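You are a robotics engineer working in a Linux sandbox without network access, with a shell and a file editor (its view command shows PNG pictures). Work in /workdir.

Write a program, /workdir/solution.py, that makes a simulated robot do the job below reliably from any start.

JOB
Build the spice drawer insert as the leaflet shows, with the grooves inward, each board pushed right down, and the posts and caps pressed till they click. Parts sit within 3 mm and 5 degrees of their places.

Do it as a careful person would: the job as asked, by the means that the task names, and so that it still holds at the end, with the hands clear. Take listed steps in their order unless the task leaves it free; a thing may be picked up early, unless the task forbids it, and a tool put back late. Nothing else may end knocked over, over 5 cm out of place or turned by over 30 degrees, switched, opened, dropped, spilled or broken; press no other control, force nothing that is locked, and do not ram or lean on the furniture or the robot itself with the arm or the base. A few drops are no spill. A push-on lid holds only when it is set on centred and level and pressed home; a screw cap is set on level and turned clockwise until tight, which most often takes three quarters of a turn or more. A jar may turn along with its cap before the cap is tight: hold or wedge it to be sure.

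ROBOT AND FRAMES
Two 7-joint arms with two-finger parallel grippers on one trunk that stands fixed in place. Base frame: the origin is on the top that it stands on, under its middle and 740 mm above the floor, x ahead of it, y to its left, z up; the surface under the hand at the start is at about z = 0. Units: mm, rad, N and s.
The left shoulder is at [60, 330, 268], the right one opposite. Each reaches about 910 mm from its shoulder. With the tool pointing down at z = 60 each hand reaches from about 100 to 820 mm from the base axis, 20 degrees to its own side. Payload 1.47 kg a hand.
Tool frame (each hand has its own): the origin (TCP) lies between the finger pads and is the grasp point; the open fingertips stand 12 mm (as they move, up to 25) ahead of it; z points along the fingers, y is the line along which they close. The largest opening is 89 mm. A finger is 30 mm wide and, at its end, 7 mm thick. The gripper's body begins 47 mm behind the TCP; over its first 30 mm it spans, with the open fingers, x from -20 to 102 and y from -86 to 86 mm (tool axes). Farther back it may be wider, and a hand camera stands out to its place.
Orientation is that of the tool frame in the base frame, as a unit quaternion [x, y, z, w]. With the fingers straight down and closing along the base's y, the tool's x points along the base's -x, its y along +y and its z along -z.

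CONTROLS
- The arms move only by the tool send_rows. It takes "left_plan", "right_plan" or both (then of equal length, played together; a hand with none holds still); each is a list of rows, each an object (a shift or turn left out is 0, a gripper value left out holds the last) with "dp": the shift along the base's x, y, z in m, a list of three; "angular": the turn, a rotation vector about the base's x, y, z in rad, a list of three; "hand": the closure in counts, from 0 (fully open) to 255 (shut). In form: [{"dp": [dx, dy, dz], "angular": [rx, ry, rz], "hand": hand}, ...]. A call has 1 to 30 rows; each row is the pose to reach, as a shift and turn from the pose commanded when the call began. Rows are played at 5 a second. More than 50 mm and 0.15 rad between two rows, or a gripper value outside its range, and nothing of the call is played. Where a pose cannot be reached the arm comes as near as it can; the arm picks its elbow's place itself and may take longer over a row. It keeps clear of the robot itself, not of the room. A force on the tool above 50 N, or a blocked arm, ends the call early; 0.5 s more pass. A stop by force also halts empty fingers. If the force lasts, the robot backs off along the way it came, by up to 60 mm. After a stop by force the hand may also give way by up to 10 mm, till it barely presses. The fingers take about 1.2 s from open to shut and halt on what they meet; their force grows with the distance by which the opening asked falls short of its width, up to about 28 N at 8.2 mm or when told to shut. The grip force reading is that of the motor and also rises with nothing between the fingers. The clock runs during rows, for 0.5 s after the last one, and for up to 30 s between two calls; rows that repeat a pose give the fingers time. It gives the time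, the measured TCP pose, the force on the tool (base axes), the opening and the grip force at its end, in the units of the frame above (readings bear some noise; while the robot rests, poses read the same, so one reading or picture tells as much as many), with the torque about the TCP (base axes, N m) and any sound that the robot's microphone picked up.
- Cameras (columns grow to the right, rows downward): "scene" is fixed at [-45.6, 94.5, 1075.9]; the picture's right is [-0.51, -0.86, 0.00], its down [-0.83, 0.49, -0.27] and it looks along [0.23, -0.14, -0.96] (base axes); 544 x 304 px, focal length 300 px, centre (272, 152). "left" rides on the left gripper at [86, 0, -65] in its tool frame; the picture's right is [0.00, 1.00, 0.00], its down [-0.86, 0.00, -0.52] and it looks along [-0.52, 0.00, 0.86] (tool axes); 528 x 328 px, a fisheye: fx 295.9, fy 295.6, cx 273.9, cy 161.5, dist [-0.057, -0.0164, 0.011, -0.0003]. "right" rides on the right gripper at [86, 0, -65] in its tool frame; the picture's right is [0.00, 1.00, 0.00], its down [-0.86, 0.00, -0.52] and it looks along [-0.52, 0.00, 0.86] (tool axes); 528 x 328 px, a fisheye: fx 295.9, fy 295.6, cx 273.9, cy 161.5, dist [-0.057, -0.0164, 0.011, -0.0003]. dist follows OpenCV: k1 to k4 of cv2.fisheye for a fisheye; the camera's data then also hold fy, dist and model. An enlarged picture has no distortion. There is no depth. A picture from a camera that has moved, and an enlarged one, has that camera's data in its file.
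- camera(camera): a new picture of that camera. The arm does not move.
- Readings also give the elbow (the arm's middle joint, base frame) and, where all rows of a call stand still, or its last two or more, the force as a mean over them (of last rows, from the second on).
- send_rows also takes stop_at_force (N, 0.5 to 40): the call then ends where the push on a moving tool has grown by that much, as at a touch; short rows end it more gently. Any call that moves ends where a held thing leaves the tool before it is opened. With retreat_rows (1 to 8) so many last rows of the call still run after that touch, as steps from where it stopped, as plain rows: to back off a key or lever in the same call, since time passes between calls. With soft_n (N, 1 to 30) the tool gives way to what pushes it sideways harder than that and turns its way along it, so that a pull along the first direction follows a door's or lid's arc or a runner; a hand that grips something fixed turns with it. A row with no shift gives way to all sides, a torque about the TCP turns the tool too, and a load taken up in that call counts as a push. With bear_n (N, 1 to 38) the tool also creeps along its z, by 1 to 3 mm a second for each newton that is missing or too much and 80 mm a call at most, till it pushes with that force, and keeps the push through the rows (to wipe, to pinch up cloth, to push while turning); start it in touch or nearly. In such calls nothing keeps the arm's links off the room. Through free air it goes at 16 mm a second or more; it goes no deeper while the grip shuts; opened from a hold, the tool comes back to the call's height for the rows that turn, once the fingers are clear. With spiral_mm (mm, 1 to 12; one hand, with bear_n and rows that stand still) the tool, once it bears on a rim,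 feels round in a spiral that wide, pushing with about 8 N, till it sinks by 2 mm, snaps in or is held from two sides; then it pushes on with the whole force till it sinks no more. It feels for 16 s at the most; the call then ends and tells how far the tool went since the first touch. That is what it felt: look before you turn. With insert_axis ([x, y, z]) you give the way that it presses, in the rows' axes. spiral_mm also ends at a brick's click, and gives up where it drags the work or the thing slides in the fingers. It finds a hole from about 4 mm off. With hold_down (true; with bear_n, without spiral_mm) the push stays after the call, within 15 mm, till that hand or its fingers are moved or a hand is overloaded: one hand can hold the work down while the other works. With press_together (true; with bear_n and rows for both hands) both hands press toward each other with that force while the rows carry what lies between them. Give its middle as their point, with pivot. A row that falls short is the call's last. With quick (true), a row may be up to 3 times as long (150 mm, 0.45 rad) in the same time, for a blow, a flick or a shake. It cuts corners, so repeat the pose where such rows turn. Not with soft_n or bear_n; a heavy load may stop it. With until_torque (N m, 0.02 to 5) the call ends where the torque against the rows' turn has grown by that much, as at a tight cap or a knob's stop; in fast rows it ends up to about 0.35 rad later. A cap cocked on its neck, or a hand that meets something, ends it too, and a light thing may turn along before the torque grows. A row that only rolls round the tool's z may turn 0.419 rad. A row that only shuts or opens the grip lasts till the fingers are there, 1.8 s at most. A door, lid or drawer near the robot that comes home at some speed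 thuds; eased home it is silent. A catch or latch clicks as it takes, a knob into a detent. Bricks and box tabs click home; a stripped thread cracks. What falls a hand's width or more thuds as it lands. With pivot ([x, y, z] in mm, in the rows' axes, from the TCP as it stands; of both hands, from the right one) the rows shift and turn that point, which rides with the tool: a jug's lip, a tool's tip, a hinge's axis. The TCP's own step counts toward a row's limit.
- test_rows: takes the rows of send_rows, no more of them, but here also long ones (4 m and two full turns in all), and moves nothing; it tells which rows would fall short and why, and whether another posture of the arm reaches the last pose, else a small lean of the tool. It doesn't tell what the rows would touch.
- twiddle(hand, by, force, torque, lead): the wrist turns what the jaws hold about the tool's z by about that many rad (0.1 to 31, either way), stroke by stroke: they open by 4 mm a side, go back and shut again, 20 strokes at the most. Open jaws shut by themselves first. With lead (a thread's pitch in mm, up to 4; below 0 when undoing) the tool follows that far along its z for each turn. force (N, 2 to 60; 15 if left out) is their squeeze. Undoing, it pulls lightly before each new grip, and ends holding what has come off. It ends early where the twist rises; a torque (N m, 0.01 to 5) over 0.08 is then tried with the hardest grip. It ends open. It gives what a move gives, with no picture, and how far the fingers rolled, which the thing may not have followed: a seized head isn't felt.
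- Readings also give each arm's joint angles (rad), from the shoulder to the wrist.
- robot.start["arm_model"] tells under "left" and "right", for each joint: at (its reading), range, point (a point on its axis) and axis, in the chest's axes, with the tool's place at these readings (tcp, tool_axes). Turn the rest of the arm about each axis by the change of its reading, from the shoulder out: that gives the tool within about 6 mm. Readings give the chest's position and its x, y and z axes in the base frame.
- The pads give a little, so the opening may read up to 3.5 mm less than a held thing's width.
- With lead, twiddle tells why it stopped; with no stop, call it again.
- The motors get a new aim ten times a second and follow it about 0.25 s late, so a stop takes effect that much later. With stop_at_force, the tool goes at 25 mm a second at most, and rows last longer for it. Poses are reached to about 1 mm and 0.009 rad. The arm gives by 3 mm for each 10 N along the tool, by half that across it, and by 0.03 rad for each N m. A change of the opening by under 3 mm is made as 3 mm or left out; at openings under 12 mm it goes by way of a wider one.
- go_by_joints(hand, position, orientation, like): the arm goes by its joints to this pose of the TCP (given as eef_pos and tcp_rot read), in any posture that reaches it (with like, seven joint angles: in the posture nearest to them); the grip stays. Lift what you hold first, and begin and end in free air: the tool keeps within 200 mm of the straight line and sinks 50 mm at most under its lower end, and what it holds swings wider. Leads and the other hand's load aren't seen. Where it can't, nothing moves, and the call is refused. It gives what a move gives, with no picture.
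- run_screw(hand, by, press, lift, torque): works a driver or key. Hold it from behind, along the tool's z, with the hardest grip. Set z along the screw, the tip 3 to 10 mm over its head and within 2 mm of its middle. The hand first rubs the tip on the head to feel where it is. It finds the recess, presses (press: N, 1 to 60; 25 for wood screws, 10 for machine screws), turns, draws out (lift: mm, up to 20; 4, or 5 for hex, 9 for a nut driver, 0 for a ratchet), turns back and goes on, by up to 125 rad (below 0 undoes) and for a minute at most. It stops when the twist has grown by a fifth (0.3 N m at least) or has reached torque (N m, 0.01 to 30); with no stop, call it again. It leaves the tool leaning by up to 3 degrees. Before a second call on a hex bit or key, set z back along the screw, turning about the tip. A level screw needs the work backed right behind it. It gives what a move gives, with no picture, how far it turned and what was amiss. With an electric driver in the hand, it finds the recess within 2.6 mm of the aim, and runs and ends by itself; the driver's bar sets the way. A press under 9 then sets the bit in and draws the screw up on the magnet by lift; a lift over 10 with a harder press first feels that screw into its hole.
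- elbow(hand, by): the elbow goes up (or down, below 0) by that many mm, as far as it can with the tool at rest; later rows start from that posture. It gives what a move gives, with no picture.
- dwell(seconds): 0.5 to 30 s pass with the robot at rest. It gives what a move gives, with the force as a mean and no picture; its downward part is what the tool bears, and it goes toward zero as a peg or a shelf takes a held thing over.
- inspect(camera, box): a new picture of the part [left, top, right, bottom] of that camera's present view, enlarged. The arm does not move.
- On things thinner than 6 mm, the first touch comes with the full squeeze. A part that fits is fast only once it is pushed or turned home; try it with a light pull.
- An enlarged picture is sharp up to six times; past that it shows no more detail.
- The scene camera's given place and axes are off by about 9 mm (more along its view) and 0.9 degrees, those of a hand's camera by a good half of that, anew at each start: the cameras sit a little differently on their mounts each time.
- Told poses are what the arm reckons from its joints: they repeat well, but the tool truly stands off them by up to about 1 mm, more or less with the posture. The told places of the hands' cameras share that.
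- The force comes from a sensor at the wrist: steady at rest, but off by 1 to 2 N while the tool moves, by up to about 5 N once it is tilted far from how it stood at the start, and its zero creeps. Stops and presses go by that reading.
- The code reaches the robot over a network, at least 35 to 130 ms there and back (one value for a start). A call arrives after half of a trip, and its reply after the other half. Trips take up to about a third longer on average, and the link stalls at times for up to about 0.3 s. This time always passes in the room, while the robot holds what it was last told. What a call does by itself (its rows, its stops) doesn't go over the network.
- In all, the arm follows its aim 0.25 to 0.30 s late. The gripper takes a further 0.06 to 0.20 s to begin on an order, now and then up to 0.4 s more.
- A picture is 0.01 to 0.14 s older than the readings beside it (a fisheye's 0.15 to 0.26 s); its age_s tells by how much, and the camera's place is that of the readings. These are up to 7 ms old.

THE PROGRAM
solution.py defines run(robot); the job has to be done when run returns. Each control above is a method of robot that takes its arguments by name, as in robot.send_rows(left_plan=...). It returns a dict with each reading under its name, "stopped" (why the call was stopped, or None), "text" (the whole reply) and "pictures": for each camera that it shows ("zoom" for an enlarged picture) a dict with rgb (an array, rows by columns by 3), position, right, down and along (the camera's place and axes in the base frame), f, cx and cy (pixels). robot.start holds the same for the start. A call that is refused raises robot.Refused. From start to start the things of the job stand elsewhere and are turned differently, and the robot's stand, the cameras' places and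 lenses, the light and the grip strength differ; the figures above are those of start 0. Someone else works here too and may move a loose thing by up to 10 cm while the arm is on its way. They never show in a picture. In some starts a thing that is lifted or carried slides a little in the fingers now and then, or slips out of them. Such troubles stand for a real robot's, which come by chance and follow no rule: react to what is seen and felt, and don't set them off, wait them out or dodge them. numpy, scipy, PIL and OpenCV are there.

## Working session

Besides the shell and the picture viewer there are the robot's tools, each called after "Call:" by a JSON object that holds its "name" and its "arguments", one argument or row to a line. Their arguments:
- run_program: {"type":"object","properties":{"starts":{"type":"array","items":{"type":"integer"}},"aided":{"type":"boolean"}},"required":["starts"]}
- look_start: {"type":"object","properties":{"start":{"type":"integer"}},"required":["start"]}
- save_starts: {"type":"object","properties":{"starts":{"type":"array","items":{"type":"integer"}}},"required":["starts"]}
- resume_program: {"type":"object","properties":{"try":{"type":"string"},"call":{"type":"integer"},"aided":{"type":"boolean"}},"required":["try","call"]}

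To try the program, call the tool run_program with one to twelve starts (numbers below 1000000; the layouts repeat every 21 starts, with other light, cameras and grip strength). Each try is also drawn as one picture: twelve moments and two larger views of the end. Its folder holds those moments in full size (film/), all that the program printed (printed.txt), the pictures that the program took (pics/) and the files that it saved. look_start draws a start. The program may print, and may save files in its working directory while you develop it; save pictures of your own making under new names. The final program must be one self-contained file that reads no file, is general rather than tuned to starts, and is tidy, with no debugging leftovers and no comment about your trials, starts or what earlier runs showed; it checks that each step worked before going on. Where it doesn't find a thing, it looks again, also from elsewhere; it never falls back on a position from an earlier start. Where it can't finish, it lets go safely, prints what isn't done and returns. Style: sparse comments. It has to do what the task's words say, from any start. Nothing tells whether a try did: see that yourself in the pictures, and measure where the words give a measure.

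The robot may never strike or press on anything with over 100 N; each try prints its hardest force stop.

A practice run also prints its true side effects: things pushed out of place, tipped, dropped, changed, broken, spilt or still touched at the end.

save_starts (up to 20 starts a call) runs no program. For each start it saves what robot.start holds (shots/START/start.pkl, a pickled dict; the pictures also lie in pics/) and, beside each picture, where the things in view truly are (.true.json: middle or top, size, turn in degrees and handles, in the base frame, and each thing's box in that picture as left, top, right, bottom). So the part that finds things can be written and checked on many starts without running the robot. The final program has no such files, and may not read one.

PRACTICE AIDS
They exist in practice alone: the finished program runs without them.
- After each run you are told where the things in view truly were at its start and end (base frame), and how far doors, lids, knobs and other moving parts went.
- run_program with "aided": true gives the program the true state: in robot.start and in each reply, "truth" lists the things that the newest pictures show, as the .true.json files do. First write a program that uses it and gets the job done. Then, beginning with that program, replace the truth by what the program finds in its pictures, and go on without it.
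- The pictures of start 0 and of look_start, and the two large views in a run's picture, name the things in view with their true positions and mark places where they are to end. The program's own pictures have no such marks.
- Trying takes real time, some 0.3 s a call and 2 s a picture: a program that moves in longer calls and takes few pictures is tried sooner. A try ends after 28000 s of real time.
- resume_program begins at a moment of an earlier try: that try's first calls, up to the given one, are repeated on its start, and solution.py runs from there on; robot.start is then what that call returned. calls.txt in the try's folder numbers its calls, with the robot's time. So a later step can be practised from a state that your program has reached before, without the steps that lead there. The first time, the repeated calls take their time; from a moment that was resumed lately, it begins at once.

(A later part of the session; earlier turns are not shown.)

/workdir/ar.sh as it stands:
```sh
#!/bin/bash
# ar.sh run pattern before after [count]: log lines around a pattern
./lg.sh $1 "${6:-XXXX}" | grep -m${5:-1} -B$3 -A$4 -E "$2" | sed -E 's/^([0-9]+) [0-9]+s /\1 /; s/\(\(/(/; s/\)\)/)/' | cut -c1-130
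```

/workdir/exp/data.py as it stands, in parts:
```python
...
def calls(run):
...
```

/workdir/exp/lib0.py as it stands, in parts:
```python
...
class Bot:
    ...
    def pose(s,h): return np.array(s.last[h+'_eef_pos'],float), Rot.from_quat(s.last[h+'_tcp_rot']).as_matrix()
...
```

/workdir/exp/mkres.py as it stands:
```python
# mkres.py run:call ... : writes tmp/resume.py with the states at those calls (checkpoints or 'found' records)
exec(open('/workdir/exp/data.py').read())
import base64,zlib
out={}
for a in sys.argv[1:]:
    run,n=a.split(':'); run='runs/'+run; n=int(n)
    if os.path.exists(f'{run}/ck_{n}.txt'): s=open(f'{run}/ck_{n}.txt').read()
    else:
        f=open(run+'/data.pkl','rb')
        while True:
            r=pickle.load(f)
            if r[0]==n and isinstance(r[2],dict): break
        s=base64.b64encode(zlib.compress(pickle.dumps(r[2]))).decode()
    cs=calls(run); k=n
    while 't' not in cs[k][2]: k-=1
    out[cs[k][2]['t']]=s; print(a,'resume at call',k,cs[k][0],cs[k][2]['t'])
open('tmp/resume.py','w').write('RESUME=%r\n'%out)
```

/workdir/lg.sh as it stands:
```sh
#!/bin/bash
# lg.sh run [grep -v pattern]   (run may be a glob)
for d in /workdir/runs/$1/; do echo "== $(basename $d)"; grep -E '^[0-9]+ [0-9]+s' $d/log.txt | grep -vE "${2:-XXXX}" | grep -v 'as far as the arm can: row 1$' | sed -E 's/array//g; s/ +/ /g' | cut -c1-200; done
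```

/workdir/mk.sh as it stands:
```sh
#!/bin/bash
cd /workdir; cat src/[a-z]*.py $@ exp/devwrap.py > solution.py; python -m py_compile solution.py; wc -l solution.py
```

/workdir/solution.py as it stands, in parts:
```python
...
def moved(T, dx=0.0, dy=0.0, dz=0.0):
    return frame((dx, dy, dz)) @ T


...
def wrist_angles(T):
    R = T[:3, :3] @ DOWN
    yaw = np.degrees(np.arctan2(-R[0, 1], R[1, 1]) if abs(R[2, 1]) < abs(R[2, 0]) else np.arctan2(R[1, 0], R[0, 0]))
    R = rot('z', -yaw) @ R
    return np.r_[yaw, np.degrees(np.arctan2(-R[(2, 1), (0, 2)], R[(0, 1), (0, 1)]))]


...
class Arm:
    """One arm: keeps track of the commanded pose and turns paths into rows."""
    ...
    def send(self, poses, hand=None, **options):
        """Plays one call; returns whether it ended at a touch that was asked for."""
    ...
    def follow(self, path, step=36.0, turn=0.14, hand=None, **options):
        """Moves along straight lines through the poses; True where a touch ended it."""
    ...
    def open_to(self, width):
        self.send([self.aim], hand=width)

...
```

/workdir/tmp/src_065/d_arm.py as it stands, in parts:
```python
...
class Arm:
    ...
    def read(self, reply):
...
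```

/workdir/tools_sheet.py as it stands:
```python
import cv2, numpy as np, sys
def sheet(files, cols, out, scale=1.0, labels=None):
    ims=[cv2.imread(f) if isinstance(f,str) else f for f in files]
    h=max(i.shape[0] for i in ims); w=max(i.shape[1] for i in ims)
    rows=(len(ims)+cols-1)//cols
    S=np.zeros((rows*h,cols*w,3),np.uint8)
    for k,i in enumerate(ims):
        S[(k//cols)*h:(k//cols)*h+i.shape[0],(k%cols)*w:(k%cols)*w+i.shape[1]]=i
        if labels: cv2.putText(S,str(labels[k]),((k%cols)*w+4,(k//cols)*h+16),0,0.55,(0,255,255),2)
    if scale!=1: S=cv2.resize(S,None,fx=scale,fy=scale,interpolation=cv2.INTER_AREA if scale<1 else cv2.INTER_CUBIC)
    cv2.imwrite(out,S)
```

```bash
cd /workdir && python tmp/q1.py 065_start73 780 835 2>&1 | cut -c1-230; cat tmp/q1.py; ./ar.sh 062_start79 SETBACK 34 25 1; ./ar.sh 065_start63 ' hop ' 8 6 1
```

```text
780 camera right   {} [306.4, -171.3, 133.2] [177.  -0.   0.] F [1.3, 0.3, 0.5] T [-0.06, 0.21, -0.01] w 4.9  []
782 send_rows right 2  {} [301.8, -170.5, 138.0] [177.   4.  -0.] F [1.2, 0.2, 0.5] T [-0.05, 0.21, 0.0] w 4.9  []
783 send_rows right 4  {} [302.8, -170.8, 131.6] [177.   4.  -0.] F [1.3, 0.2, 0.4] T [-0.03, 0.21, -0.01] w 4.9  []
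784 send_rows right 2  {} [303.4, -170.4, 129.2] [177.   4.  -0.] F [1.0, 0.1, 0.4] T [-0.02, 0.17, 0.0] w 4.9  []
785 send_rows right 2  {} [303.3, -170.3, 126.9] [177.   4.  -0.] F [0.9, 0.0, 0.4] T [-0.01, 0.16, -0.01] w 4.9  []
786 send_rows right 2  {} [303.4, -170.4, 124.6] [177.   4.  -0.] F [1.2, 0.1, 0.7] T [-0.04, 0.21, -0.01] w 4.9  []
787 send_rows right 2  {} [303.6, -170.4, 121.9] [177.   4.  -0.] F [1.0, 0.0, 0.6] T [-0.02, 0.17, -0.01] w 4.9  []
788 send_rows right 2  {} [303.2, -170.3, 119.8] [177.   4.  -0.] F [1.0, 0.2, 0.6] T [-0.05, 0.18, -0.01] w 4.9  []
789 send_rows right 2  {} [301.9, -170.5, 119.6] [177.   4.  -0.] F [1.2, 0.2, 0.3] T [-0.04, 0.2, -0.01] w 4.9  []
790 send_rows right 2  {} [301.7, -169.9, 119.7] [177.   4.  -0.] F [2.6, -0.4, 0.9] T [-0.07, 0.16, 0.04] w 4.9  []
791 send_rows right 2  {} [300.8, -170.3, 120.0] [177.   4.  -0.] F [3.7, -1.1, 1.1] T [-0.08, 0.06, 0.07] w 5.1  []
792 send_rows right 2  {} [302.3, -170.0, 119.7] [177.   4.  -0.] F [0.9, 0.2, 0.6] T [-0.05, 0.16, -0.01] w 4.9  []
793 send_rows right 2  {} [302.7, -170.0, 118.5] [177.   3.  -0.] F [0.9, 0.2, 0.6] T [-0.04, 0.17, -0.01] w 4.9  []
794 send_rows right 2  {} [303.4, -170.1, 117.3] [177.   2.   0.] F [0.9, -0.1, 0.2] T [0.0, 0.16, -0.01] w 4.9  []
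795 send_rows right 2  {} [304.0, -170.0, 116.1] [177.   1.   0.] F [0.8, 0.1, 0.6] T [-0.03, 0.14, -0.01] w 4.9  []
796 send_rows right 2  {} [305.4, -170.0, 114.5] [177.   1.   0.] F [0.9, 0.1, 0.3] T [-0.03, 0.15, -0.01] w 4.9  []
797 send_rows right 2  {} [305.6, -170.3, 113.3] [177.   0.  -0.] F [1.1, -0.1, 0.5] T [-0.03, 0.17, -0.02] w 4.9  []
798 send_rows right 2  {} [305.6, -170.3, 113.4] [177.   0.  -0.] F [1.1, -0.1, 0.5] T [-0.04, 0.18, -0.02] w 4.9  []
799 send_rows right 11  {'stop_at_force': 8} [304.8, -170.4, 101.3] [177.   0.  -0.] F [-0.8, 0.0, -3.4] T [-0.08, 0.0, -0.03] w 4.9 stopped in row 5 (right hand): the force on the tool changed by as muc []
800 send_rows right 3  {} [306.6, -170.1, 106.4] [177.  -1.   0.] F [-2.2, 0.1, -0.2] T [-0.04, 0.31, -0.04] w 4.9  []
801 send_rows right 9  {'stop_at_force': 8} [307.3, -170.0, 102.9] [177.  -0.  -0.] F [1.0, 0.6, 0.4] T [-0.05, 0.23, 0.0] w 4.9 stopped in row 3 (right hand): the force on the tool changed by as muc []
802 send_rows right 3  {} [306.9, -171.1, 105.9] [177.   0.   0.] F [3.2, 0.7, -0.1] T [-0.06, 0.05, -0.01] w 4.9  []
803 send_rows right 9  {'stop_at_force': 8} [306.2, -170.9, 100.1] [177.   0.   0.] F [-0.3, 0.6, -1.2] T [-0.05, -0.01, 0.01] w 4.9 stopped in row 3 (right hand): the force on the tool changed by as muc []
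804 send_rows right 3  {} [306.2, -171.3, 104.5] [177.  -0.  -0.] F [-1.5, 1.0, 0.2] T [0.03, 0.25, 0.0] w 4.9  []
805 send_rows right 9  {'stop_at_force': 8} [305.8, -171.5, 100.1] [177.   0.  -0.] F [0.3, 0.8, -1.5] T [0.02, 0.11, -0.02] w 4.9 stopped in row 3 (right hand): the force on the tool changed by as muc []
806 send_rows right 3  {} [306.6, -170.6, 104.3] [177.  -1.   0.] F [-1.9, -2.0, 0.8] T [-0.07, 0.2, -0.17] w 5.1  []
807 send_rows right 9  {'stop_at_force': 8} [307.2, -169.8, 100.8] [177.  -0.   0.] F [0.2, 0.1, -0.9] T [0.0, 0.12, -0.07] w 5.1 stopped in row 3 (right hand): the force on the tool changed by as muc []
808 send_rows right 3  {} [304.6, -171.1, 104.2] [177.   0.  -0.] F [3.6, 0.9, -2.5] T [-0.02, -0.02, -0.05] w 4.9  []
809 send_rows right 9  {'stop_at_force': 8} [303.7, -171.2, 100.1] [177.  -0.   0.] F [-0.4, -0.7, -0.9] T [-0.05, 0.04, -0.03] w 4.9 stopped in row 3 (right hand): the force on the tool changed by as muc []
810 send_rows right 3  {} [308.0, -170.4, 103.7] [177.  -0.  -0.] F [-1.3, -0.7, -2.0] T [-0.08, 0.26, -0.03] w 4.9  []
811 send_rows right 9  {'stop_at_force': 8} [307.8, -170.3, 100.7] [177.  -0.  -0.] F [0.5, 0.0, -3.0] T [-0.02, 0.22, -0.07] w 5.1 stopped in row 3 (right hand): the force on the tool changed by as muc []
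812 send_rows right 3  {} [306.5, -171.4, 103.5] [177.   0.   0.] F [2.6, 1.1, -4.4] T [0.03, -0.05, 0.01] w 4.9  []
813 send_rows right 9  {'stop_at_force': 8} [305.1, -172.7, 100.1] [177.  -0.   0.] F [-0.1, -0.8, -1.5] T [-0.02, 0.28, 0.0] w 4.9 stopped in row 3 (right hand): the force on the tool changed by as muc []
814 send_rows right 3  {} [307.8, -169.2, 102.0] [177.   0.  -0.] F [0.4, -0.8, -7.8] T [-0.08, -0.06, -0.07] w 4.9  []
815 send_rows right 9  {'stop_at_force': 8} [308.4, -168.7, 100.8] [177.   0.  -0.] F [0.1, -0.6, -0.7] T [-0.1, 0.16, -0.08] w 5.1 stopped in row 3 (right hand): the force on the tool changed by as muc []
816 send_rows right 3  {} [304.4, -169.6, 102.2] [177.   0.  -0.] F [2.8, 0.4, -5.5] T [-0.01, -0.05, 0.02] w 4.9  []
817 send_rows right 9  {'stop_at_force': 8} [304.9, -169.6, 101.0] [177.  -0.  -0.] F [1.1, 0.1, 0.1] T [-0.02, 0.34, 0.01] w 4.9 stopped in row 3 (right hand): the force on the tool changed by as muc []
818 send_rows right 3  {} [306.4, -172.0, 101.9] [177.   0.  -0.] F [-0.7, -0.1, -5.6] T [-0.04, 0.06, 0.03] w 4.9  []
819 send_rows right 9  {'stop_at_force': 8} [307.4, -171.3, 100.9] [177.   0.  -0.] F [1.4, -1.0, -2.6] T [-0.06, 0.37, 0.03] w 4.9 stopped in row 3 (right hand): the force on the tool changed by as muc []
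820 send_rows right 5  {} [307.5, -171.8, 171.2] [177.   0.  -0.] F [1.7, 0.2, -9.9] T [-0.02, 0.19, -0.02] w 4.9  []
823 send_rows right 13  {} [306.7, -170.3, 114.8] [-93.   0.   0.] F [0.6, 0.1, 4.2] T [-0.06, 0.19, 0.0] w 4.9  []
824 send_rows right 11  {'stop_at_force': 7} [306.2, -170.3, 118.1] [-93.   0.  -0.] F [1.2, 0.0, 0.4] T [-0.01, 0.19, 0.0] w 4.9 stopped in row 2 (right hand): the force on the tool changed by as muc []
825 send_rows right 1  {} [305.1, -171.6, 115.9] [-93.   0.  -0.] F [1.1, 0.0, 0.5] T [-0.01, 0.18, 0.0] w 4.9  []
826 send_rows right 1  {} [306.6, -169.5, 114.9] [-93.   0.  -0.] F [0.9, -0.1, 2.9] T [-0.07, 0.2, -0.01] w 4.9  []
827 send_rows right 1  {} [306.6, -169.9, 114.9] [-93.   0.  -0.] F [0.9, 0.3, 5.4] T [-0.09, 0.22, -0.03] w 4.9  []
828 send_rows right 1  {} [306.9, -169.5, 114.9] [-93.   0.  -0.] F [-1.0, -0.3, 8.5] T [-0.04, 0.31, -0.01] w 4.9  []
829 send_rows right 1  {} [307.1, -169.4, 114.9] [-93.   0.  -0.] F [-2.1, -0.9, 12.6] T [-0.1, 0.35, -0.03] w 4.9  []
830 send_rows right 1  {} [307.1, -168.9, 114.6] [-93.   0.  -0.] F [-1.4, -2.6, 14.5] T [-0.08, 0.27, 0.01] w 4.9  []
831 send_rows right 1  {} [307.1, -170.4, 114.7] [-93.   0.   0.] F [0.8, 0.3, 8.4] T [-0.1, 0.12, -0.02] w 4.9  []
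832 send_rows right 1  {} [306.7, -170.6, 114.7] [-93.   0.   0.] F [2.5, 0.2, 6.2] T [-0.07, 0.1, 0.03] w 4.9  []
833 send_rows right 1 213 {} [306.4, -170.7, 117.5] [-93.   0.  -0.] F [1.0, -0.1, 0.8] T [0.01, 0.16, 0.0] w 14.9  []
834 send_rows right 5  {} [305.5, -171.3, 178.9] [-93.   0.   0.] F [1.1, -0.1, 0.6] T [0.0, 0.17, -0.01] w 14.9  []
exec(open('/workdir/exp/data.py').read())
cs=calls(glob.glob('runs/'+sys.argv[1])[0])
for n in range(int(sys.argv[2]),int(sys.argv[3])+1):
    c=cs[n]
    if c[0] in('test_rows',): continue
    r=c[2]
    if not isinstance(r,dict): print(n,c[0],r); continue
    for a in ('left','right'):
        if a+'_plan' in c[1] or c[1].get('hand')==a or c[1].get('camera')==a:
            p=c[1].get(a+'_plan')
            T=frame(r[a+'_eef_pos'],Rotation.from_quat(r[a+'_tcp_rot']).as_matrix())
            print(n,c[0],a,len(p) if p else '',p[-1].get('hand','') if p else '',{k:v for k,v in c[1].items() if 'plan' not in k and k not in('camera','hand','box','like','orientation')},r[a+'_eef_pos'],np.round(wrist_angles(T)),'F',r[a+'_ft_force'],'T',r[a+'_wrist_torque'],'w',r[a+'_grip_width'],(r.get('stopped') or '')[:70],[l for l in r['text'].split('\n') if 'heard' in l])
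55 cal left 4 [ 291.36 -200.25 11.46] 175.66 1.0 [ 3.32 2.85 -5.33 -6.21 -6.59 2.3 ]
82 cal right 6 [ 290.89 -200.48 11.98] 175.76 1.0 [ 1.21 -1.82 7.39 -6.03 3.27 -6.43]
82 loose [('capC', 4), ('long dividerB', 2), ('long sideB', 2), ('postL', 3), ('postS', 1), ('short dividerB', 3), ('short sideB',
82 STEP 0 post
82 room 100
87 lower -1.7 [ 0.5 -0.3 -0.4] [ 0.04 0.09 -0.01] False
88 pushed [ 3.62 48.87 0. ] [ 3.75 48.89 0.25] [-1. -1.1 -0.1]
102 base [ 0.06 -5.83 0. ] -0.4 [1.0, 1.0, 1.0, 1.0]
102 room 125
104 plan right post 0 [2.5 1.7 0.6] [374. 190.] [ -0. -30. -0.] [-95. -30. -0.]
110 examine post 1 ([ 1.4 , 1.02, -1.09]), -0.0)
115 grip post 22 22.0 [ 0.4 -0.15 -0.63] [-0.1 -0.2 -0.5]
121 track [0.43 0.19 0. ] -0.02 1.0
121 align [ 0.09 0.12 -40.62] [-0.29 -2.78 -2.51]
125 track [ 0.27 -0.36 0. ] 0.0 1.0
125 align [-0.01 -0.35 -0.02] [-0.33 -2.6 -3.14]
126 lower 9.8 [ 0.5 -0.8 1. ] [ 0.06 0.14 -0.07] False
127 rub 1.2 0.0 [-1.3 -2.2 11.1]
128 lower 9.6 [ 0.8 -0.1 0. ] [ 0.06 0.11 -0.06] False
129 rub 1.2 -0.4 [ 0.3 -1.9 10.5]
130 lower 9.8 [ 0.9 -0.4 0.3] [ 0.08 0.1 -0.07] False
131 rub 2.2 0.1 [ 0.9 -1.9 10.1]
132 lower 9.3 [ 0.9 -0.5 -0.2] [ 0.09 0.1 -0.07] False
133 rub 2.2 2.2 [ 0.3 0.2 -0.4]
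134 lower -0.1 [ 0.6 -0.8 1.4] [ 0.13 0.08 -0.06] False
135 press 60.6 [-0.3 -2. 7.9] False [0.1 0.2]
136 press 60.5 [-1.3 -3.7 15.7] False [0.1 0.5]
137 press 60.4 [-1.6 -4.1 22.4] False [0. 0.3]
138 heard: snap
138 press 59.1 [-5.7 -1.7 25. ] True [-0.1 -0.4]
141 STEP 1 post
145 plan left post 0 [0.5 0.9 0.1] [346. 347.] [-90. -30. 0.] [115. 60. 0.]
150 examine post 1 ([-0.83, 1.14, 0. ]), -6.0)
157 grip post 22 0.0 [ 0.24 0.4 -0.57] [-0.2 0. 0.2]
157 SETBACK the fingers did not close on a post
197 base [-0.99 1.08 0. ] -0.3 [0.99, 0.99, 0.2]
197 loose [('capC', 4), ('long dividerB', 2), ('long sideB', 2), ('postL', 3), ('short dividerB', 3), ('short sideB', 2)]
197 STEP 1 post
201 plan left post 0 [1.5 1.3 0.4] [298. 346.] [80. 52. 0.] [175. -38. -0.]
206 examine post 1 ([-2.02, -0.49, 0. ]), 1.0)
211 grip post 22 22.0 [-0.12 0.37 -0. ] [0.1 0.1 0.2]
216 lower 19.1 [0.3 0.6 1. ] [ 0.03 -0.01 -0.01] False
223 plan right post 0 [0. 0.8 0.3] [ 244. -157.] [175. -0. -0.] [-95. -0. -0.]
228 examine post 1 ([-0.13, -0.47, -0.45]), 0.2)
233 grip post 22 22.0 [-0.2 -0.05 -0.32] [-0.4 -0.2 0.1]
239 held post [-1 0 1] yaw 0 tilt 0
239 track [0.15 0.12 0. ] 0.05 1.0
239 align [ -0.37 0.65 -40.89] [-3.19 -3.21 -3.54]
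243 held post [0 1 1] yaw 0 tilt 0
243 track [ 0.02 -0.54 0. ] 0.01 1.0
243 align [-0.02 -0.17 0.11] [-3.19 -3.14 -3.26]
244 lower 1.0 [-0.3 -0.1 0.3] [-0.01 -0.01 -0.01] False
245 press 63.5 [-2.1 -0.4 4.7] False [0.1 0. ]
246 press 63.4 [-2.8 -1. 8.8] False [0. 0.1]
247 press 63.3 [-2.8 -0.3 12.6] False [-0.1 0. ]
248 heard: snap
248 press 62.3 [-2.7 -1.4 16.9] True [-0.7 -0.1]
252 STEP 2 post
256 plan left post 0 [0.5 3. 0.1] [410. 242.] [180. -30. -0.] [115. 60. 0.]
261 examine post 1 ([-2.26, 1.02, 0. ]), -4.7)
746 align [ 0.03 -0.58 -24.59] [ 0.03 4. -5.52]
750 track [-0.03 -0.23 0. ] 0.0 0.86
750 in hand [-0.02 0.08 -0. ] [ 0. 0. -0.79]
750 align [-0.22 0.03 0.23] [0.11 4.27 2.33]
758 probe 1 [ -1.2 0. 0. 6. -12. ]
764 abut [ 6. 0. 0. 6. -12.] [3.19 0.33 0.2 ]
770 probe -1 [3.6 0. 0. 6. 0. ]
772 lower 38.2 [ 1. 0.4 -2.2] [ 0.06 0.09 -0.03] False
773 hop [1.2 0. ]
774 lower -0.6 [ 0.2 -0.6 2.3] [0.09 0.28 0. ] False
775 press 63.5 [-2.2 -0.7 5.7] False [0.3 0.2]
776 press 63.5 [-0.3 -1.2 8.8] False [0.4 0.1]
777 press 63.5 [-2.6 -1. 10.6] False [0.4 0.1]
778 press 63.5 [-1.8 -2.2 14.9] False [0.4 0.3]
781 STEP 11 short divider
```

```bash
cd /workdir && cat tmp/show.py; python - <<'EOF'
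exec(open('/workdir/exp/data.py').read())
cs=calls('runs/065_start73')
print([(n,c[0],c[1]['camera']) for n,c in enumerate(cs) if n>760 and n<960 and c[0] in('camera','inspect')])
EOF
./lg.sh 065_start73 | awk '$1>=830' | head -40
```

```text
exec(open('/workdir/exp/data.py').read())
# show.py run n n n ... : pictures at or before these calls
cs=calls(glob.glob('runs/'+sys.argv[1])[0]); ims=[]
for n in map(int,sys.argv[2:]):
    while cs[n][0] not in ('camera','inspect'): n-=1
    p=list(cs[n][2]['pictures'].values())[0]; im=cv2.imdecode(p['rgb'],1)[...,::-1].copy()
    im=cv2.resize(im,(round(im.shape[1]*328/im.shape[0]),328)); cv2.putText(im,str(n),(5,15),0,0.5,(0,255,255),1); ims.append(im)
rows=[[]]
for im in ims:
    if sum(i.shape[1] for i in rows[-1])+im.shape[1]>1600: rows.append([])
    rows[-1].append(im)
W=max(sum(i.shape[1] for i in r) for r in rows)
cv2.imwrite('tmp/s.png',np.vstack([np.hstack(r+[np.zeros((328,W-sum(i.shape[1] for i in r),3),np.uint8)]) for r in rows]))
[(762, 'camera', 'right'), (773, 'camera', 'right'), (777, 'camera', 'right'), (780, 'camera', 'right'), (887, 'camera', 'left'), (891, 'camera', 'left'), (897, 'camera', 'right'), (901, 'camera', 'right'), (905, 'camera', 'right'), (909, 'camera', 'right'), (913, 'camera', 'right'), (930, 'camera', 'left'), (936, 'camera', 'right'), (940, 'camera', 'right'), (944, 'camera', 'right'), (948, 'camera', 'right'), (952, 'camera', 'right')]
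== 065_start73
830 943s press 114.4 [-1.4 -2.6 14.5] False [0.9 1.4]
830 943s levelled 50.9
843 948s plan right short divider 1 [3. 2.8 2.3] [ 269. -451.] [ 0. 15. 0.] [ 0. 15. 0.]
877 948s plan right short divider 6 [6. 2.3 1.8] [ 272. -521.] [ 0. 30. -0.] [ 0. 30. -0.]
879 948s plan right short divider 0 [ 0. -1.9 0.1] [ 307. -162.] [-93. -0. -0.] [-93. -0. -0.]
879 948s SETBACK no short divider can be taken
913 992s base [ 8.07 -1.39 0. ] 86.2 [0.11, 0.85, 0.13]
913 992s loose [('capC', 4), ('short dividerB', 3)]
913 992s STEP 10 short divider
913 992s room 133
915 992s plan right short divider 0 [0. 0.7 2.8] [ 282. -451.] [-180. -0. -0.] [ 0. -0. -0.]
917 992s plan right short divider 0 [0. 0.5 1.8] [ 282. -521.] [-180. -0. -0.] [ 0. -0. -0.]
919 992s plan right short divider 0 [ 0. -0.7 0.1] [ 306. -178.] [87. -0. -0.] [-93. -0. -0.]
919 992s SETBACK no short divider can be taken
926 1012s skipped view [150. 212.47 325.92] 0
952 1040s base [0.19 0.04 0. ] 0.1 [0.9, 0.9, 0.3, 0.09]
952 1040s loose [('capC', 4), ('short dividerB', 3)]
952 1040s STEP 10 short divider
954 1040s plan right short divider 0 [0. 0.7 0.2] [ 282. -451.] [-180. -0. -0.] [-180. -0. -0.]
956 1040s plan right short divider 0 [0. 0.5 0. ] [ 282. -521.] [-180. -0. -0.] [-180. -0. -0.]
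958 1040s plan right short divider 0 [ 0. -0.7 1.3] [ 306. -178.] [87. -0. -0.] [87. -0. -0.]
958 1040s SETBACK no short divider can be taken
992 1087s base [-0.67 -0.05 0. ] -0.1 [0.94, 0.94, 0.12]
992 1087s loose [('capC', 4), ('short dividerB', 3)]
992 1087s STEP 10 short divider
994 1087s plan right short divider 0 [0. 0.7 0.2] [ 282. -451.] [-180. -0. -0.] [-180. -0. -0.]
996 1087s plan right short divider 0 [0. 0.5 0. ] [ 282. -521.] [-180. -0. -0.] [-180. -0. -0.]
998 1087s plan right short divider 0 [ 0. -0.7 1.3] [ 306. -178.] [87. -0. -0.] [87. -0. -0.]
998 1087s SETBACK no short divider can be taken
1005 1107s skipped view [159.11 211.68 325.92] 0
1031 1135s base [ 0.55 -0.06 0. ] 0.1 [0.86, 0.86, 0.16]
1031 1135s loose [('capC', 4), ('short dividerB', 3)]
1031 1135s STEP 10 short divider
1033 1135s plan right short divider 0 [0. 0.7 0.2] [ 282. -451.] [-180. -0. -0.] [-180. -0. -0.]
1035 1135s plan right short divider 0 [0. 0.5 0. ] [ 282. -521.] [-180. -0. -0.] [-180. -0. -0.]
1037 1135s plan right short divider 0 [ 0. -0.7 1.3] [ 306. -178.] [87. -0. -0.] [87. -0. -0.]
1037 1135s SETBACK no short divider can be taken
1037 1135s TROUBLE no short divider can be taken
1041 1151s real 1983 s, cpu 88 s
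```

```bash
cd /workdir && python tmp/show.py 065_start73 773 777 780 897 901 905 && python - <<'EOF'
exec(open('/workdir/exp/data.py').read())
cs=calls('runs/065_start73')
im=cv2.imread('tmp/s.png')
p=cs[780][2]['pictures']['right']; a=cv2.imdecode(p['rgb'],1)[...,::-1]
p=cs[897][2]['pictures']['right']; b=cv2.imdecode(p['rgb'],1)[...,::-1]
big=np.hstack([cv2.resize(a[40:300,110:440],(792,624),interpolation=cv2.INTER_CUBIC),cv2.resize(b[30:290,100:430],(792,624),interpolation=cv2.INTER_CUBIC)])
cv2.imwrite('tmp/s.png',np.vstack([im,big]))
EOF
```

```text
(no output)
```

View /workdir/tmp/s.png

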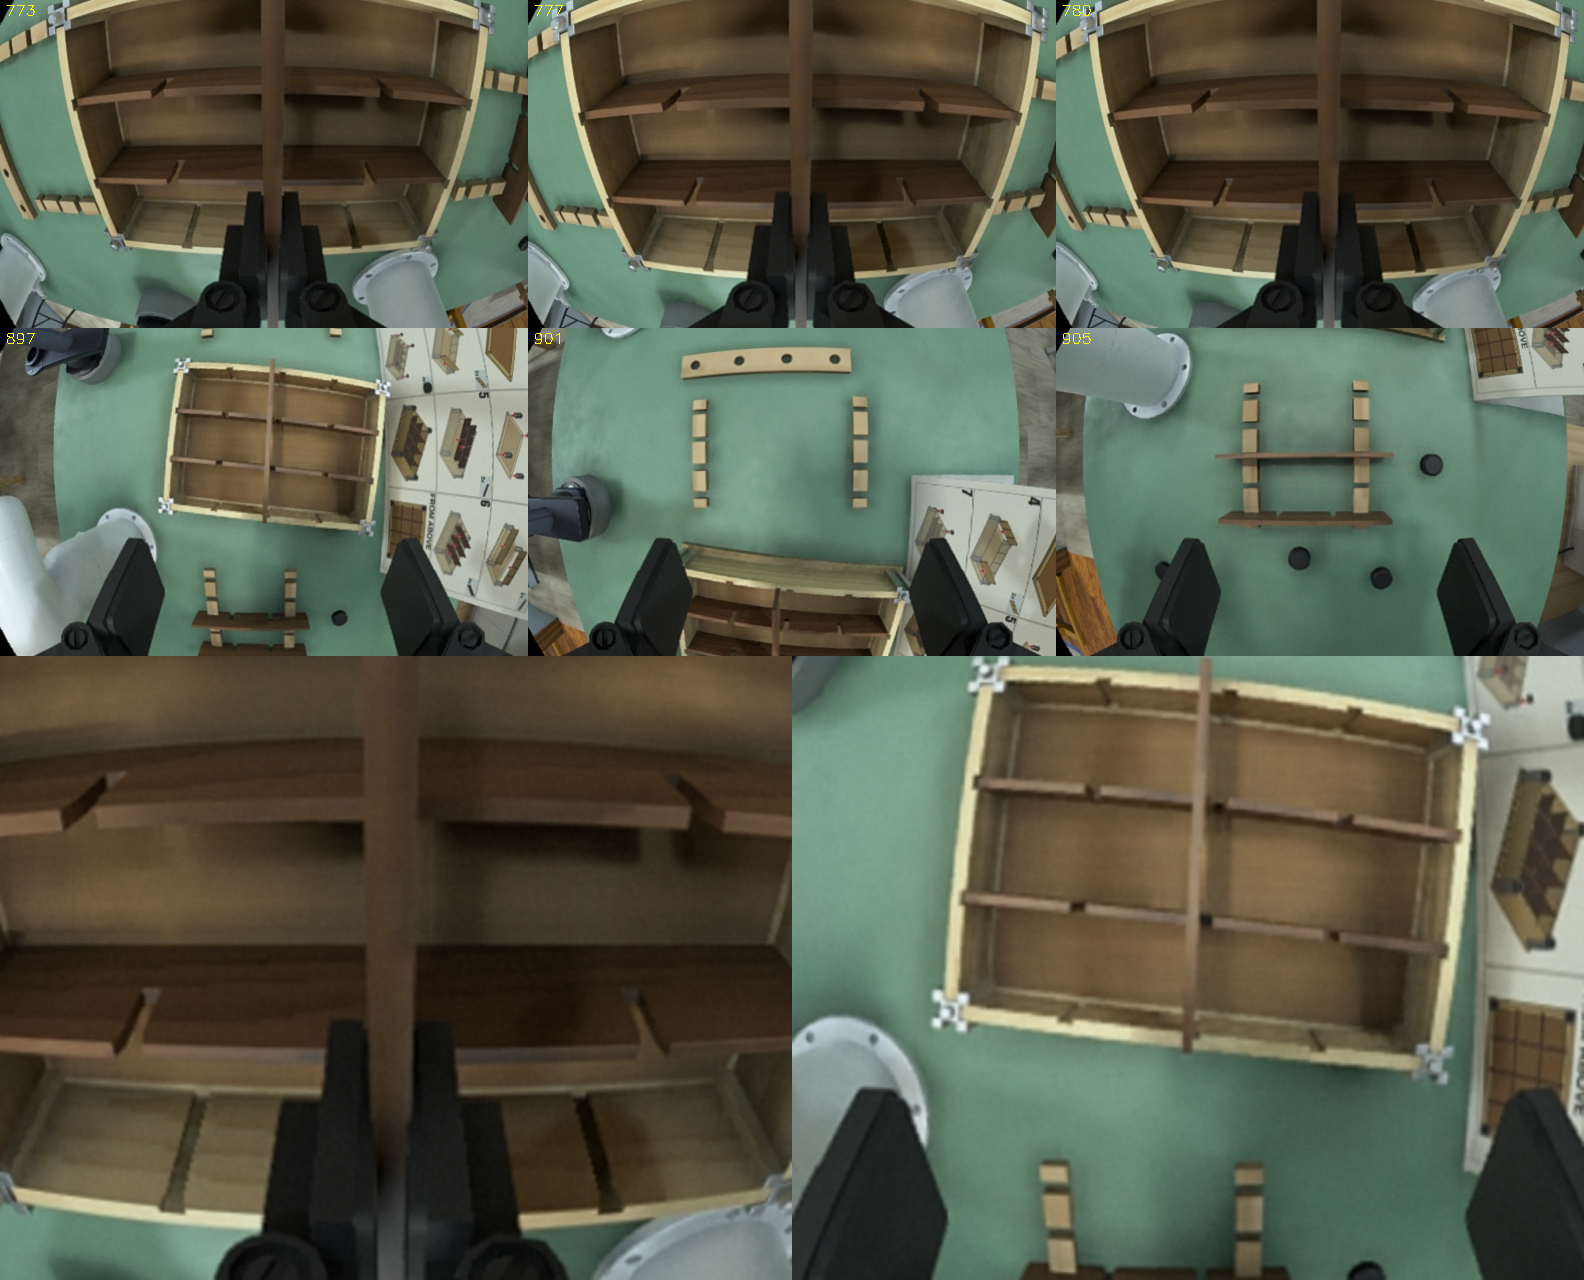

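```bash
cd /workdir && cat rs.sh; sed -n 795,802p runs/065_start73/calls.txt | cut -c1-300; python - <<'EOF'
exec(open('/workdir/exp/data.py').read())
cs=calls('runs/065_start73')
for n in (798,799,800,801): print(n,cs[n][1],cs[n][2]['text'],sep='\n')
EOF
./lg.sh 062_start79 | grep -B22 -A40 'stuck on'
```

```text
#!/bin/bash
# rs.sh extra.py|- run:call ... : build a solution that resumes at those checkpoints
cd /workdir; x=$1; shift; [ $x = - ] && x=; python exp/mkres.py $@ && ./mk.sh $x tmp/resume.py
795 903.7 s send_rows
796 904.7 s send_rows
797 905.6 s send_rows
798 906.6 s send_rows
799 908.1 s send_rows
800 909.3 s send_rows
801 910.5 s send_rows
802 911.7 s send_rows
798
{'right_plan': [{'dp': [0.0005393785436282315, -2.5537625035440214e-05, -3.982488427993758e-07], 'angular': [1.112208212425129e-16, 2.3071440827405003e-15, -1.0122280155037819e-17]}, {'dp': [0.0005393785436282315, -2.5537625035440214e-05, -3.982488427993758e-07], 'angular': [1.112208212425129e-16, 2.3071440827405003e-15, -1.0122280155037819e-17]}]}
t: 906.6
left_eef_pos: [290.4, 510.7, 329.0]
left_tcp_rot: [0.907, -0.422, -0.001, -0.002]
left_ft_force: [-0.2, 0.1, 0.1]
left_wrist_torque: [0.0, -0.03, -0.01]
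left_grip_width: 32.1
left_grip_force: 0.0
left_joint angles: [-0.255, -0.672, -0.283, 2.309, -0.178, 1.487, -1.335]
left_elbow: [-82.1, 308.0, 528.8]
right_eef_pos: [305.6, -170.3, 113.4]
right_tcp_rot: [1.0, -0.023, 0.003, -0.001]
right_ft_force: [1.1, -0.1, 0.5]
right_wrist_torque: [-0.04, 0.18, -0.02]
right_grip_width: 4.9
right_grip_force: 26.8
right_joint angles: [-0.056, -0.538, 0.681, 2.801, 0.454, 0.822, 0.279]
right_elbow: [-53.2, -291.1, 541.1]
right joints allow a turn about the tool's z of: [3.316, -4.538]
chest position: [0.0, -0.1, 268.2]
chest axes: [[1.0, 0.0, 0.0], [0.0, 1.0, 0.0], [0.0, 0.0, 1.0]]
799
{'right_plan': [{'dp': [-3.359029404521152e-06, -7.72422702084441e-07, -0.004681674438310409], 'angular': [1.2178005084459607e-16, 2.5038478430070232e-15, -4.6346942493013995e-18]}, {'dp': [-6.718058809099148e-06, -1.5448454041404603e-06, -0.009363348876620818], 'angular': [1.1985205371754625e-16, 2.587751652935062e-15, -8.845300573645604e-19]}, {'dp': [-1.0077088213620299e-05, -2.317268106224901e-06, -0.014045023314931229], 'angular': [1.373502054500026e-16, 2.6726280157227084e-15, -3.7020895780339107e-20]}, {'dp': [-1.3436117618198296e-05, -3.0896908083093423e-06, -0.018726697753241654], 'angular': [1.4138377404265512e-16, 2.747123286307917e-15, -1.207635653391571e-18]}, {'dp': [-1.6795147022719446e-05, -3.862113510365362e-06, -0.023408372191552063], 'angular': [1.5578329797294032e-16, 3.2751987414129488e-15, -1.5000665407946232e-17]}, {'dp': [-2.0154176427297444e-05, -4.634536212449802e-06, -0.02809004662986247], 'angular': [1.6450722955831773e-16, 3.413976638679414e-15, -8.559676306199587e-18]}, {'dp': [-2.3513205831818596e-05, -5.406958914505822e-06, -0.03277172106817288], 'angular': [1.707389923925422e-16, 3.620893309228884e-15, -1.6801592688771222e-17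]}, {'dp': [-2.687223523639659e-05, -6.179381616590262e-06, -0.037453395506483286], 'angular': [1.858959535599428e-16, 3.939637377612745e-15, -1.595408804248322e-17]}, {'dp': [-3.0231264640917743e-05, -6.951804318674704e-06, -0.0421350699447937], 'angular': [1.8941569393573958e-16, 3.7984448375106005e-15, -2.6165669291168174e-18]}, {'dp': [-3.359029404549574e-05, -7.724227020730723e-06, -0.04681674438310411], 'angular': [2.0100257578431213e-16, 4.144944155672065e-15, -7.712152460350272e-18]}, {'dp': [-3.6949323450016894e-05, -8.496649722815164e-06, -0.051498418821414524], 'angular': [2.085055911933965e-16, 4.13697771134104e-15, -7.712156645441278e-18]}], 'stop_at_force': 8}
t: 908.1
left_eef_pos: [290.4, 510.8, 329.0]
left_tcp_rot: [0.907, -0.422, -0.001, -0.002]
left_ft_force: [-0.3, 0.2, -0.1]
left_wrist_torque: [-0.02, -0.04, -0.01]
left_grip_width: 32.1
left_grip_force: 0.1
left_joint angles: [-0.255, -0.672, -0.283, 2.309, -0.178, 1.487, -1.335]
left_elbow: [-82.1, 308.0, 528.8]
right_eef_pos: [304.8, -170.4, 101.3]
right_tcp_rot: [1.0, -0.023, 0.003, 0.0]
right_ft_force: [-0.8, 0.0, -3.4]
right_wrist_torque: [-0.08, 0.0, -0.03]
right_grip_width: 4.9
right_grip_force: 26.4
right_joint angles: [-0.058, -0.501, 0.702, 2.82, 0.457, 0.764, 0.286]
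right_elbow: [-42.8, -289.8, 543.8]
right joints allow a turn about the tool's z of: [3.316, -4.538]
chest position: [0.0, -0.1, 268.2]
chest axes: [[1.0, 0.0, 0.0], [0.0, 1.0, 0.0], [0.0, 0.0, 1.0]]
stopped in row 5 (right hand): the force on the tool changed by as much as was asked; the commanded pose now lies on the row's line, as far along as the tool got
800
{'right_plan': [{'dp': [0.0, 0.0, 0.003], 'angular': [0.0, 0.0, 0.0]}, {'dp': [0.00023544673251825544, -0.0002318560154708962, 0.003], 'angular': [-0.00013276261975309897, 0.006075530925157931, -0.0018485437231747634]}, {'dp': [0.00023544673251825544, -0.0002318560154708962, 0.003], 'angular': [-0.00013276261975309897, 0.006075530925157931, -0.0018485437231747634]}]}
t: 909.3
left_eef_pos: [290.4, 510.8, 329.0]
left_tcp_rot: [0.907, -0.422, -0.001, -0.002]
left_ft_force: [0.0, 0.1, 0.1]
left_wrist_torque: [-0.01, 0.0, -0.02]
left_grip_width: 32.1
left_grip_force: 0.1
left_joint angles: [-0.255, -0.672, -0.283, 2.309, -0.178, 1.487, -1.335]
left_elbow: [-82.1, 308.0, 528.8]
right_eef_pos: [306.6, -170.1, 106.4]
right_tcp_rot: [1.0, -0.023, -0.006, 0.001]
right_ft_force: [-2.2, 0.1, -0.2]
right_wrist_torque: [-0.04, 0.31, -0.04]
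right_grip_width: 4.9
right_grip_force: 26.8
right_joint angles: [-0.07, -0.496, 0.691, 2.796, 0.443, 0.803, 0.283]
right_elbow: [-41.2, -289.0, 545.1]
right joints allow a turn about the tool's z of: [3.316, -4.538]
chest position: [0.0, -0.1, 268.2]
chest axes: [[1.0, 0.0, 0.0], [0.0, 1.0, 0.0], [0.0, 0.0, 1.0]]
801
{'right_plan': [{'dp': [0.0, 0.0, -0.004685563170366549], 'angular': [1.262771328120789e-16, 2.596522916745361e-15, -7.150715659410614e-18]}, {'dp': [0.0, 0.0, -0.009371126340733085], 'angular': [1.2754835381500083e-16, 2.604489220407762e-15, 5.731267212390536e-18]}, {'dp': [0.0, 0.0, -0.014056689511099634], 'angular': [1.4133344320562784e-16, 2.8859023936460956e-15, -7.096850593067568e-19]}, {'dp': [0.0, 0.0, -0.01874225268146617], 'angular': [1.6148541074401098e-16, 3.4889214283568572e-15, -1.2652579406272419e-17]}, {'dp': [0.0, 0.0, -0.02342781585183272], 'angular': [1.6680606670085216e-16, 3.516227400235897e-15, -9.730288713661462e-18]}, {'dp': [0.0, 0.0, -0.028113379022199268], 'angular': [1.7844326804852605e-16, 3.668437937773385e-15, -4.9154347783125765e-18]}, {'dp': [0.0, 0.0, -0.032798942192565815], 'angular': [1.8814449281422984e-16, 3.902305557442538e-15, -1.4327959569492865e-17]}, {'dp': [0.0, 0.0, -0.03748450536293234], 'angular': [2.027876581127961e-16, 4.229015618861617e-15, -7.039481987971385e-18]}, {'dp': [0.0, 0.0, -0.042170068533298896], 'angular': [2.068211751212503e-16, 4.2765604234060325e-15, -3.570005584759381e-18]}], 'stop_at_force': 8}
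t: 910.5
left_eef_pos: [290.4, 510.8, 329.0]
left_tcp_rot: [0.907, -0.422, -0.001, -0.002]
left_ft_force: [-0.5, -0.1, 0.2]
left_wrist_torque: [0.02, -0.07, -0.01]
left_grip_width: 32.1
left_grip_force: 0.0
left_joint angles: [-0.255, -0.672, -0.283, 2.309, -0.178, 1.487, -1.335]
left_elbow: [-82.1, 308.0, 528.8]
right_eef_pos: [307.3, -170.0, 102.9]
right_tcp_rot: [1.0, -0.024, -0.001, -0.001]
right_ft_force: [1.0, 0.6, 0.4]
right_wrist_torque: [-0.05, 0.23, 0.0]
right_grip_width: 4.9
right_grip_force: 26.3
right_joint angles: [-0.066, -0.489, 0.696, 2.806, 0.447, 0.775, 0.286]
right_elbow: [-40.0, -290.0, 546.0]
right joints allow a turn about the tool's z of: [3.316, -4.538]
chest position: [0.0, -0.1, 268.2]
chest axes: [[1.0, 0.0, 0.0], [0.0, 1.0, 0.0], [0.0, 0.0, 1.0]]
stopped in row 3 (right hand): the force on the tool changed by as much as was asked; the commanded pose now lies on the row's line, as far along as the tool got
640 752s probe -1 [-2.4 0. 0. 6. 0. ]
642 754s lower 36.7 [-1.9 -0.3 -6.3] [-0.04 -0.08 -0.08] False
643 756s hop [1.2 0. ]
644 757s lower 36.0 [-0.8 1.3 -3.2] [ 0.01 -0.21 -0.06] False
645 758s hop [-1.2 0. ]
646 759s lower 35.4 [ 0.1 -0.7 -2.9] [ 0.07 -0.02 -0.02] False
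647 760s hop [0. 1.2]
648 762s lower 35.6 [-0.4 0.1 -2.8] [ 0.07 -0.23 -0.03] False
649 763s hop [ 0. -1.2]
650 764s lower 35.6 [-0.1 0.5 -3.6] [ 0.04 -0.13 -0.14] False
651 765s hop [2.4 0. ]
652 766s lower 35.4 [-0.9 -1.1 -2.8] [ 0. -0.21 -0.24] False
653 768s hop [-2.4 0. ]
654 769s lower 35.8 [ 2.1 0.5 -4.2] [ 0.09 -0.01 -0.01] False
655 770s hop [1.2 1.2]
656 771s lower 35.2 [-1.1 -0.4 -2.2] [ 0.01 -0.19 -0.13] False
657 773s hop [-1.2 -1.2]
658 774s lower 34.8 [-0.1 -0.1 -3.1] [ 0.01 -0.12 -0.04] False
659 775s hop [ 1.2 -1.2]
660 776s lower 34.1 [-1. -0.9 -4.1] [ 0.03 0.06 -0.13] False
661 777s hop [-1.2 1.2]
662 779s lower 34.3 [ 1.7 0.4 -3.8] [ 0.04 0.01 -0.02] False
662 779s SETBACK a long divider stuck on its way down
663 780s STEP 8 long divider
667 787s lower 5.5 [-0.8 -0.1 0.5] [ 0.16 0.07 -0.01] False
668 788s press 51.2 [ 0.2 -0.3 2.8] False [ 0.4 -0.9]
669 788s press 51.2 [-0.9 0.6 5.3] False [ 0.4 -0.9]
670 789s press 51.2 [-3.1 1.3 10. ] False [ 0.5 -0.9]
671 790s press 51.2 [-2.3 1.2 10.6] False [ 0.5 -0.9]
672 791s press 51.2 [-1.1 2.2 12.5] False [ 0.4 -1.1]
673 792s press 51.1 [-2.3 -0.1 14.3] False [ 0.5 -1. ]
673 792s levelled -0.7
679 798s held long divider [1 1 0] yaw 0 tilt 1
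679 798s track [0.18 5.28 0. ] 0.19 0.14
679 798s SETBACK the base is not where it was
684 803s held long divider [ 0 1 -1] yaw 0 tilt 24
688 807s held long divider [ 0 1 -1] yaw 0 tilt 10
692 811s held long divider [1 1 0] yaw 0 tilt 10
692 811s base [ -2.56 -11.5 0. ] 3.8 [0.89, 0.89, 0.89, 0.89]
692 811s STEP 8 long divider
696 819s lower 5.9 [-0.5 -0.4 -0.6] [ 0.04 -0.09 -0.04] False
697 820s press 51.0 [-2. -1.8 4.1] False [0.2 0.2]
698 821s press 51.0 [-2.9 -2.6 6.8] False [0.4 0.5]
699 821s press 50.9 [-1.3 -1.7 10.8] False [0.4 0.4]
700 822s press 50.9 [-2.1 -2.4 13.2] False [0.5 0.4]
701 823s press 50.9 [-2.2 -1.3 15.1] False [0.5 0.4]
701 823s levelled -0.2
707 828s held long divider [2 0 0] yaw 0 tilt 0
707 828s track [-0.16 -0.09 0. ] -0.02 0.92
707 828s in hand [-0.09 -0.01 -0. ] [-0. 0. 0.]
707 828s align [ 0.12 -0.54 -24.85] [-3.12 1.8 -6.85]
711 832s held long divider [1 0 1] yaw 0 tilt 0
711 832s track [-0.5 -0.05 0. ] 0.01 0.72
711 832s in hand [0.25 0. 0. ] [-0. 0. 0.02]
711 832s align [-1.23 -0.62 -0.65] [-2.89 1.81 2.19]
714 835s held long divider [1 1 0] yaw 0 tilt 0
714 835s track [0.19 0.15 0. ] 0.05 0.79
714 835s in hand [ 0.1 -0.01 0. ] [-0. 0. 0.18]
714 835s align [-0.11 -0.88 -0.36] [-2.91 1.67 3.09]
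723 843s probe 1 [ -1.2 0. 0. 6. -12. ]
727 848s abut [ 3.6 0. 0. 6. -12. ] [ 2.19 0.73 -0.7 ]
733 854s probe -1 [1.2 0. 0. 6. 0. ]
735 858s lower -0.0 [-0.4 -0.4 0.2] [ 0.02 0.03 -0.03] False
```

```bash
cd /workdir && python tmp/q1.py 062_start79 628 645 | cut -c1-170; cat > exp/x_jam.py <<'EOF'


# ---- harness: a board that jams on its way down
RESUME=None
def run(robot):
    arm=Arm(robot,'right'); np.set_printoptions(precision=2,suppress=True)
    def say(t): print(t,arm.pose[:3,3],np.round(wrist_angles(arm.pose),1),'F',arm.force,'T',arm.torque,'w',arm.width)
    def pics(t):
        robot.camera(camera='right')
        for box in ((214,0,334,120),(214,208,334,328)): robot.inspect(camera='right',box=list(box))
        robot.camera(camera='scene'); robot.inspect(camera='scene',box=[290,110,400,210])
    say('start'); z0=arm.pose[2,3]; top=arm.aim
    arm.follow([moved(arm.aim,dz=-51.5)],5,stop_at_force=8); say('stop')
    if arm.pose[2,3]<z0-45: return print('no jam')
    pics('jam')
    for _ in range(14):
        arm.send([moved(arm.aim,dz=-1.2)]*2); say('down')
        if arm.force[2]>24: break
    pics('pressed')
    for _ in range(10):
        arm.send([moved(arm.aim,dz=1.2)]*2); say('up')
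        if arm.force[2]<1: break
    arm.open_to(15); say('open'); arm.follow([moved(arm.aim,dz=60)],8); pics('left')
    print([(t['name'],t['centre'],t['yaw'],t['tilt']) for t in robot.camera(camera='right').get('truth',[]) if 'divider' in t['name'] or 'side' in t['name'] or 'base' in t['name']])
_Arm_init=Arm.__init__
def _ai(self,robot,name):
    robot.start.setdefault('arm_model',{k:{'point':[[0,0,0]]} for k in ('left','right')}); robot.start.setdefault('chest position',[0,0,0]); _Arm_init(self,robot,name)
Arm.__init__=_ai
def log(*a,**k): pass
EOF
cat src/[a-z]*.py exp/x_jam.py > solution.py; python -m py_compile solution.py
```

```text
628 send_rows right 4  {} [293.5, -194.3, 131.0] [175.   2.  -0.] F [-0.5, -0.4, -0.7] T [0.06, -0.07, -0.02] w 4.8  []
629 send_rows right 2  {} [293.8, -194.3, 128.9] [175.   2.  -0.] F [-0.4, -0.4, -0.9] T [0.05, -0.05, -0.02] w 4.8  []
630 send_rows right 2  {} [293.7, -194.3, 126.8] [175.   2.  -0.] F [-0.6, -0.4, -1.2] T [0.05, -0.09, -0.02] w 4.8  []
631 send_rows right 2  {} [293.5, -194.4, 124.5] [175.   2.  -0.] F [-0.4, -0.5, -0.9] T [0.06, -0.05, -0.02] w 4.8  []
632 send_rows right 2  {} [293.5, -194.4, 122.4] [175.   2.  -0.] F [-0.4, -0.4, -1.0] T [0.06, -0.05, -0.02] w 4.8  []
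633 send_rows right 2  {} [293.4, -194.6, 119.7] [175.   2.  -0.] F [0.1, -0.3, -1.0] T [0.04, 0.02, -0.02] w 4.8  []
634 send_rows right 2  {} [293.0, -194.1, 119.9] [175.   3.  -0.] F [1.4, -0.5, -0.7] T [0.04, -0.02, -0.02] w 4.8  []
635 send_rows right 2  {} [295.0, -193.7, 119.7] [175.   2.  -0.] F [-0.6, 0.0, -1.2] T [0.0, -0.09, -0.03] w 4.8  []
636 send_rows right 2  {} [295.1, -193.7, 118.4] [175.   2.   0.] F [-0.3, -0.2, -1.1] T [0.03, -0.04, -0.03] w 4.8  []
637 send_rows right 2  {} [296.1, -194.1, 117.3] [175.   1.  -0.] F [-0.2, -0.2, -0.9] T [0.03, -0.03, -0.02] w 4.8  []
638 send_rows right 2  {} [296.4, -194.2, 116.3] [175.   1.  -0.] F [-0.2, 0.1, -1.0] T [-0.01, -0.02, -0.03] w 4.8  []
639 send_rows right 2  {} [296.6, -194.0, 114.9] [175.   0.  -0.] F [-0.5, -0.3, -1.0] T [0.04, -0.07, -0.02] w 4.8  []
640 send_rows right 2  {} [297.1, -193.8, 113.7] [175.  -0.  -0.] F [-0.4, -0.3, -1.1] T [0.04, -0.04, -0.03] w 4.8  []
641 send_rows right 2  {} [296.0, -193.5, 113.5] [175.  -0.  -0.] F [0.1, -0.3, -0.8] T [0.04, 0.02, -0.02] w 4.8  []
642 send_rows right 11  {'stop_at_force': 8} [294.7, -194.2, 100.3] [175.   0.  -0.] F [-1.9, -0.3, -6.3] T [-0.04, -0.08, -0.08] w 5.2 stopped in row 5 (right hand): the
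643 send_rows right 3  {} [296.5, -193.9, 106.0] [175.   0.   0.] F [-1.8, 0.3, -0.2] T [0.03, -0.08, 0.01] w 4.8  []
644 send_rows right 9  {'stop_at_force': 8} [296.1, -193.8, 99.6] [175.   0.   0.] F [-0.8, 1.3, -3.2] T [0.01, -0.21, -0.06] w 5.2 stopped in row 3 (right hand): the for
645 send_rows right 3  {} [297.5, -194.1, 104.6] [175.  -1.   0.] F [-1.6, -0.3, -1.0] T [0.01, 0.0, -0.06] w 5.2  []
```

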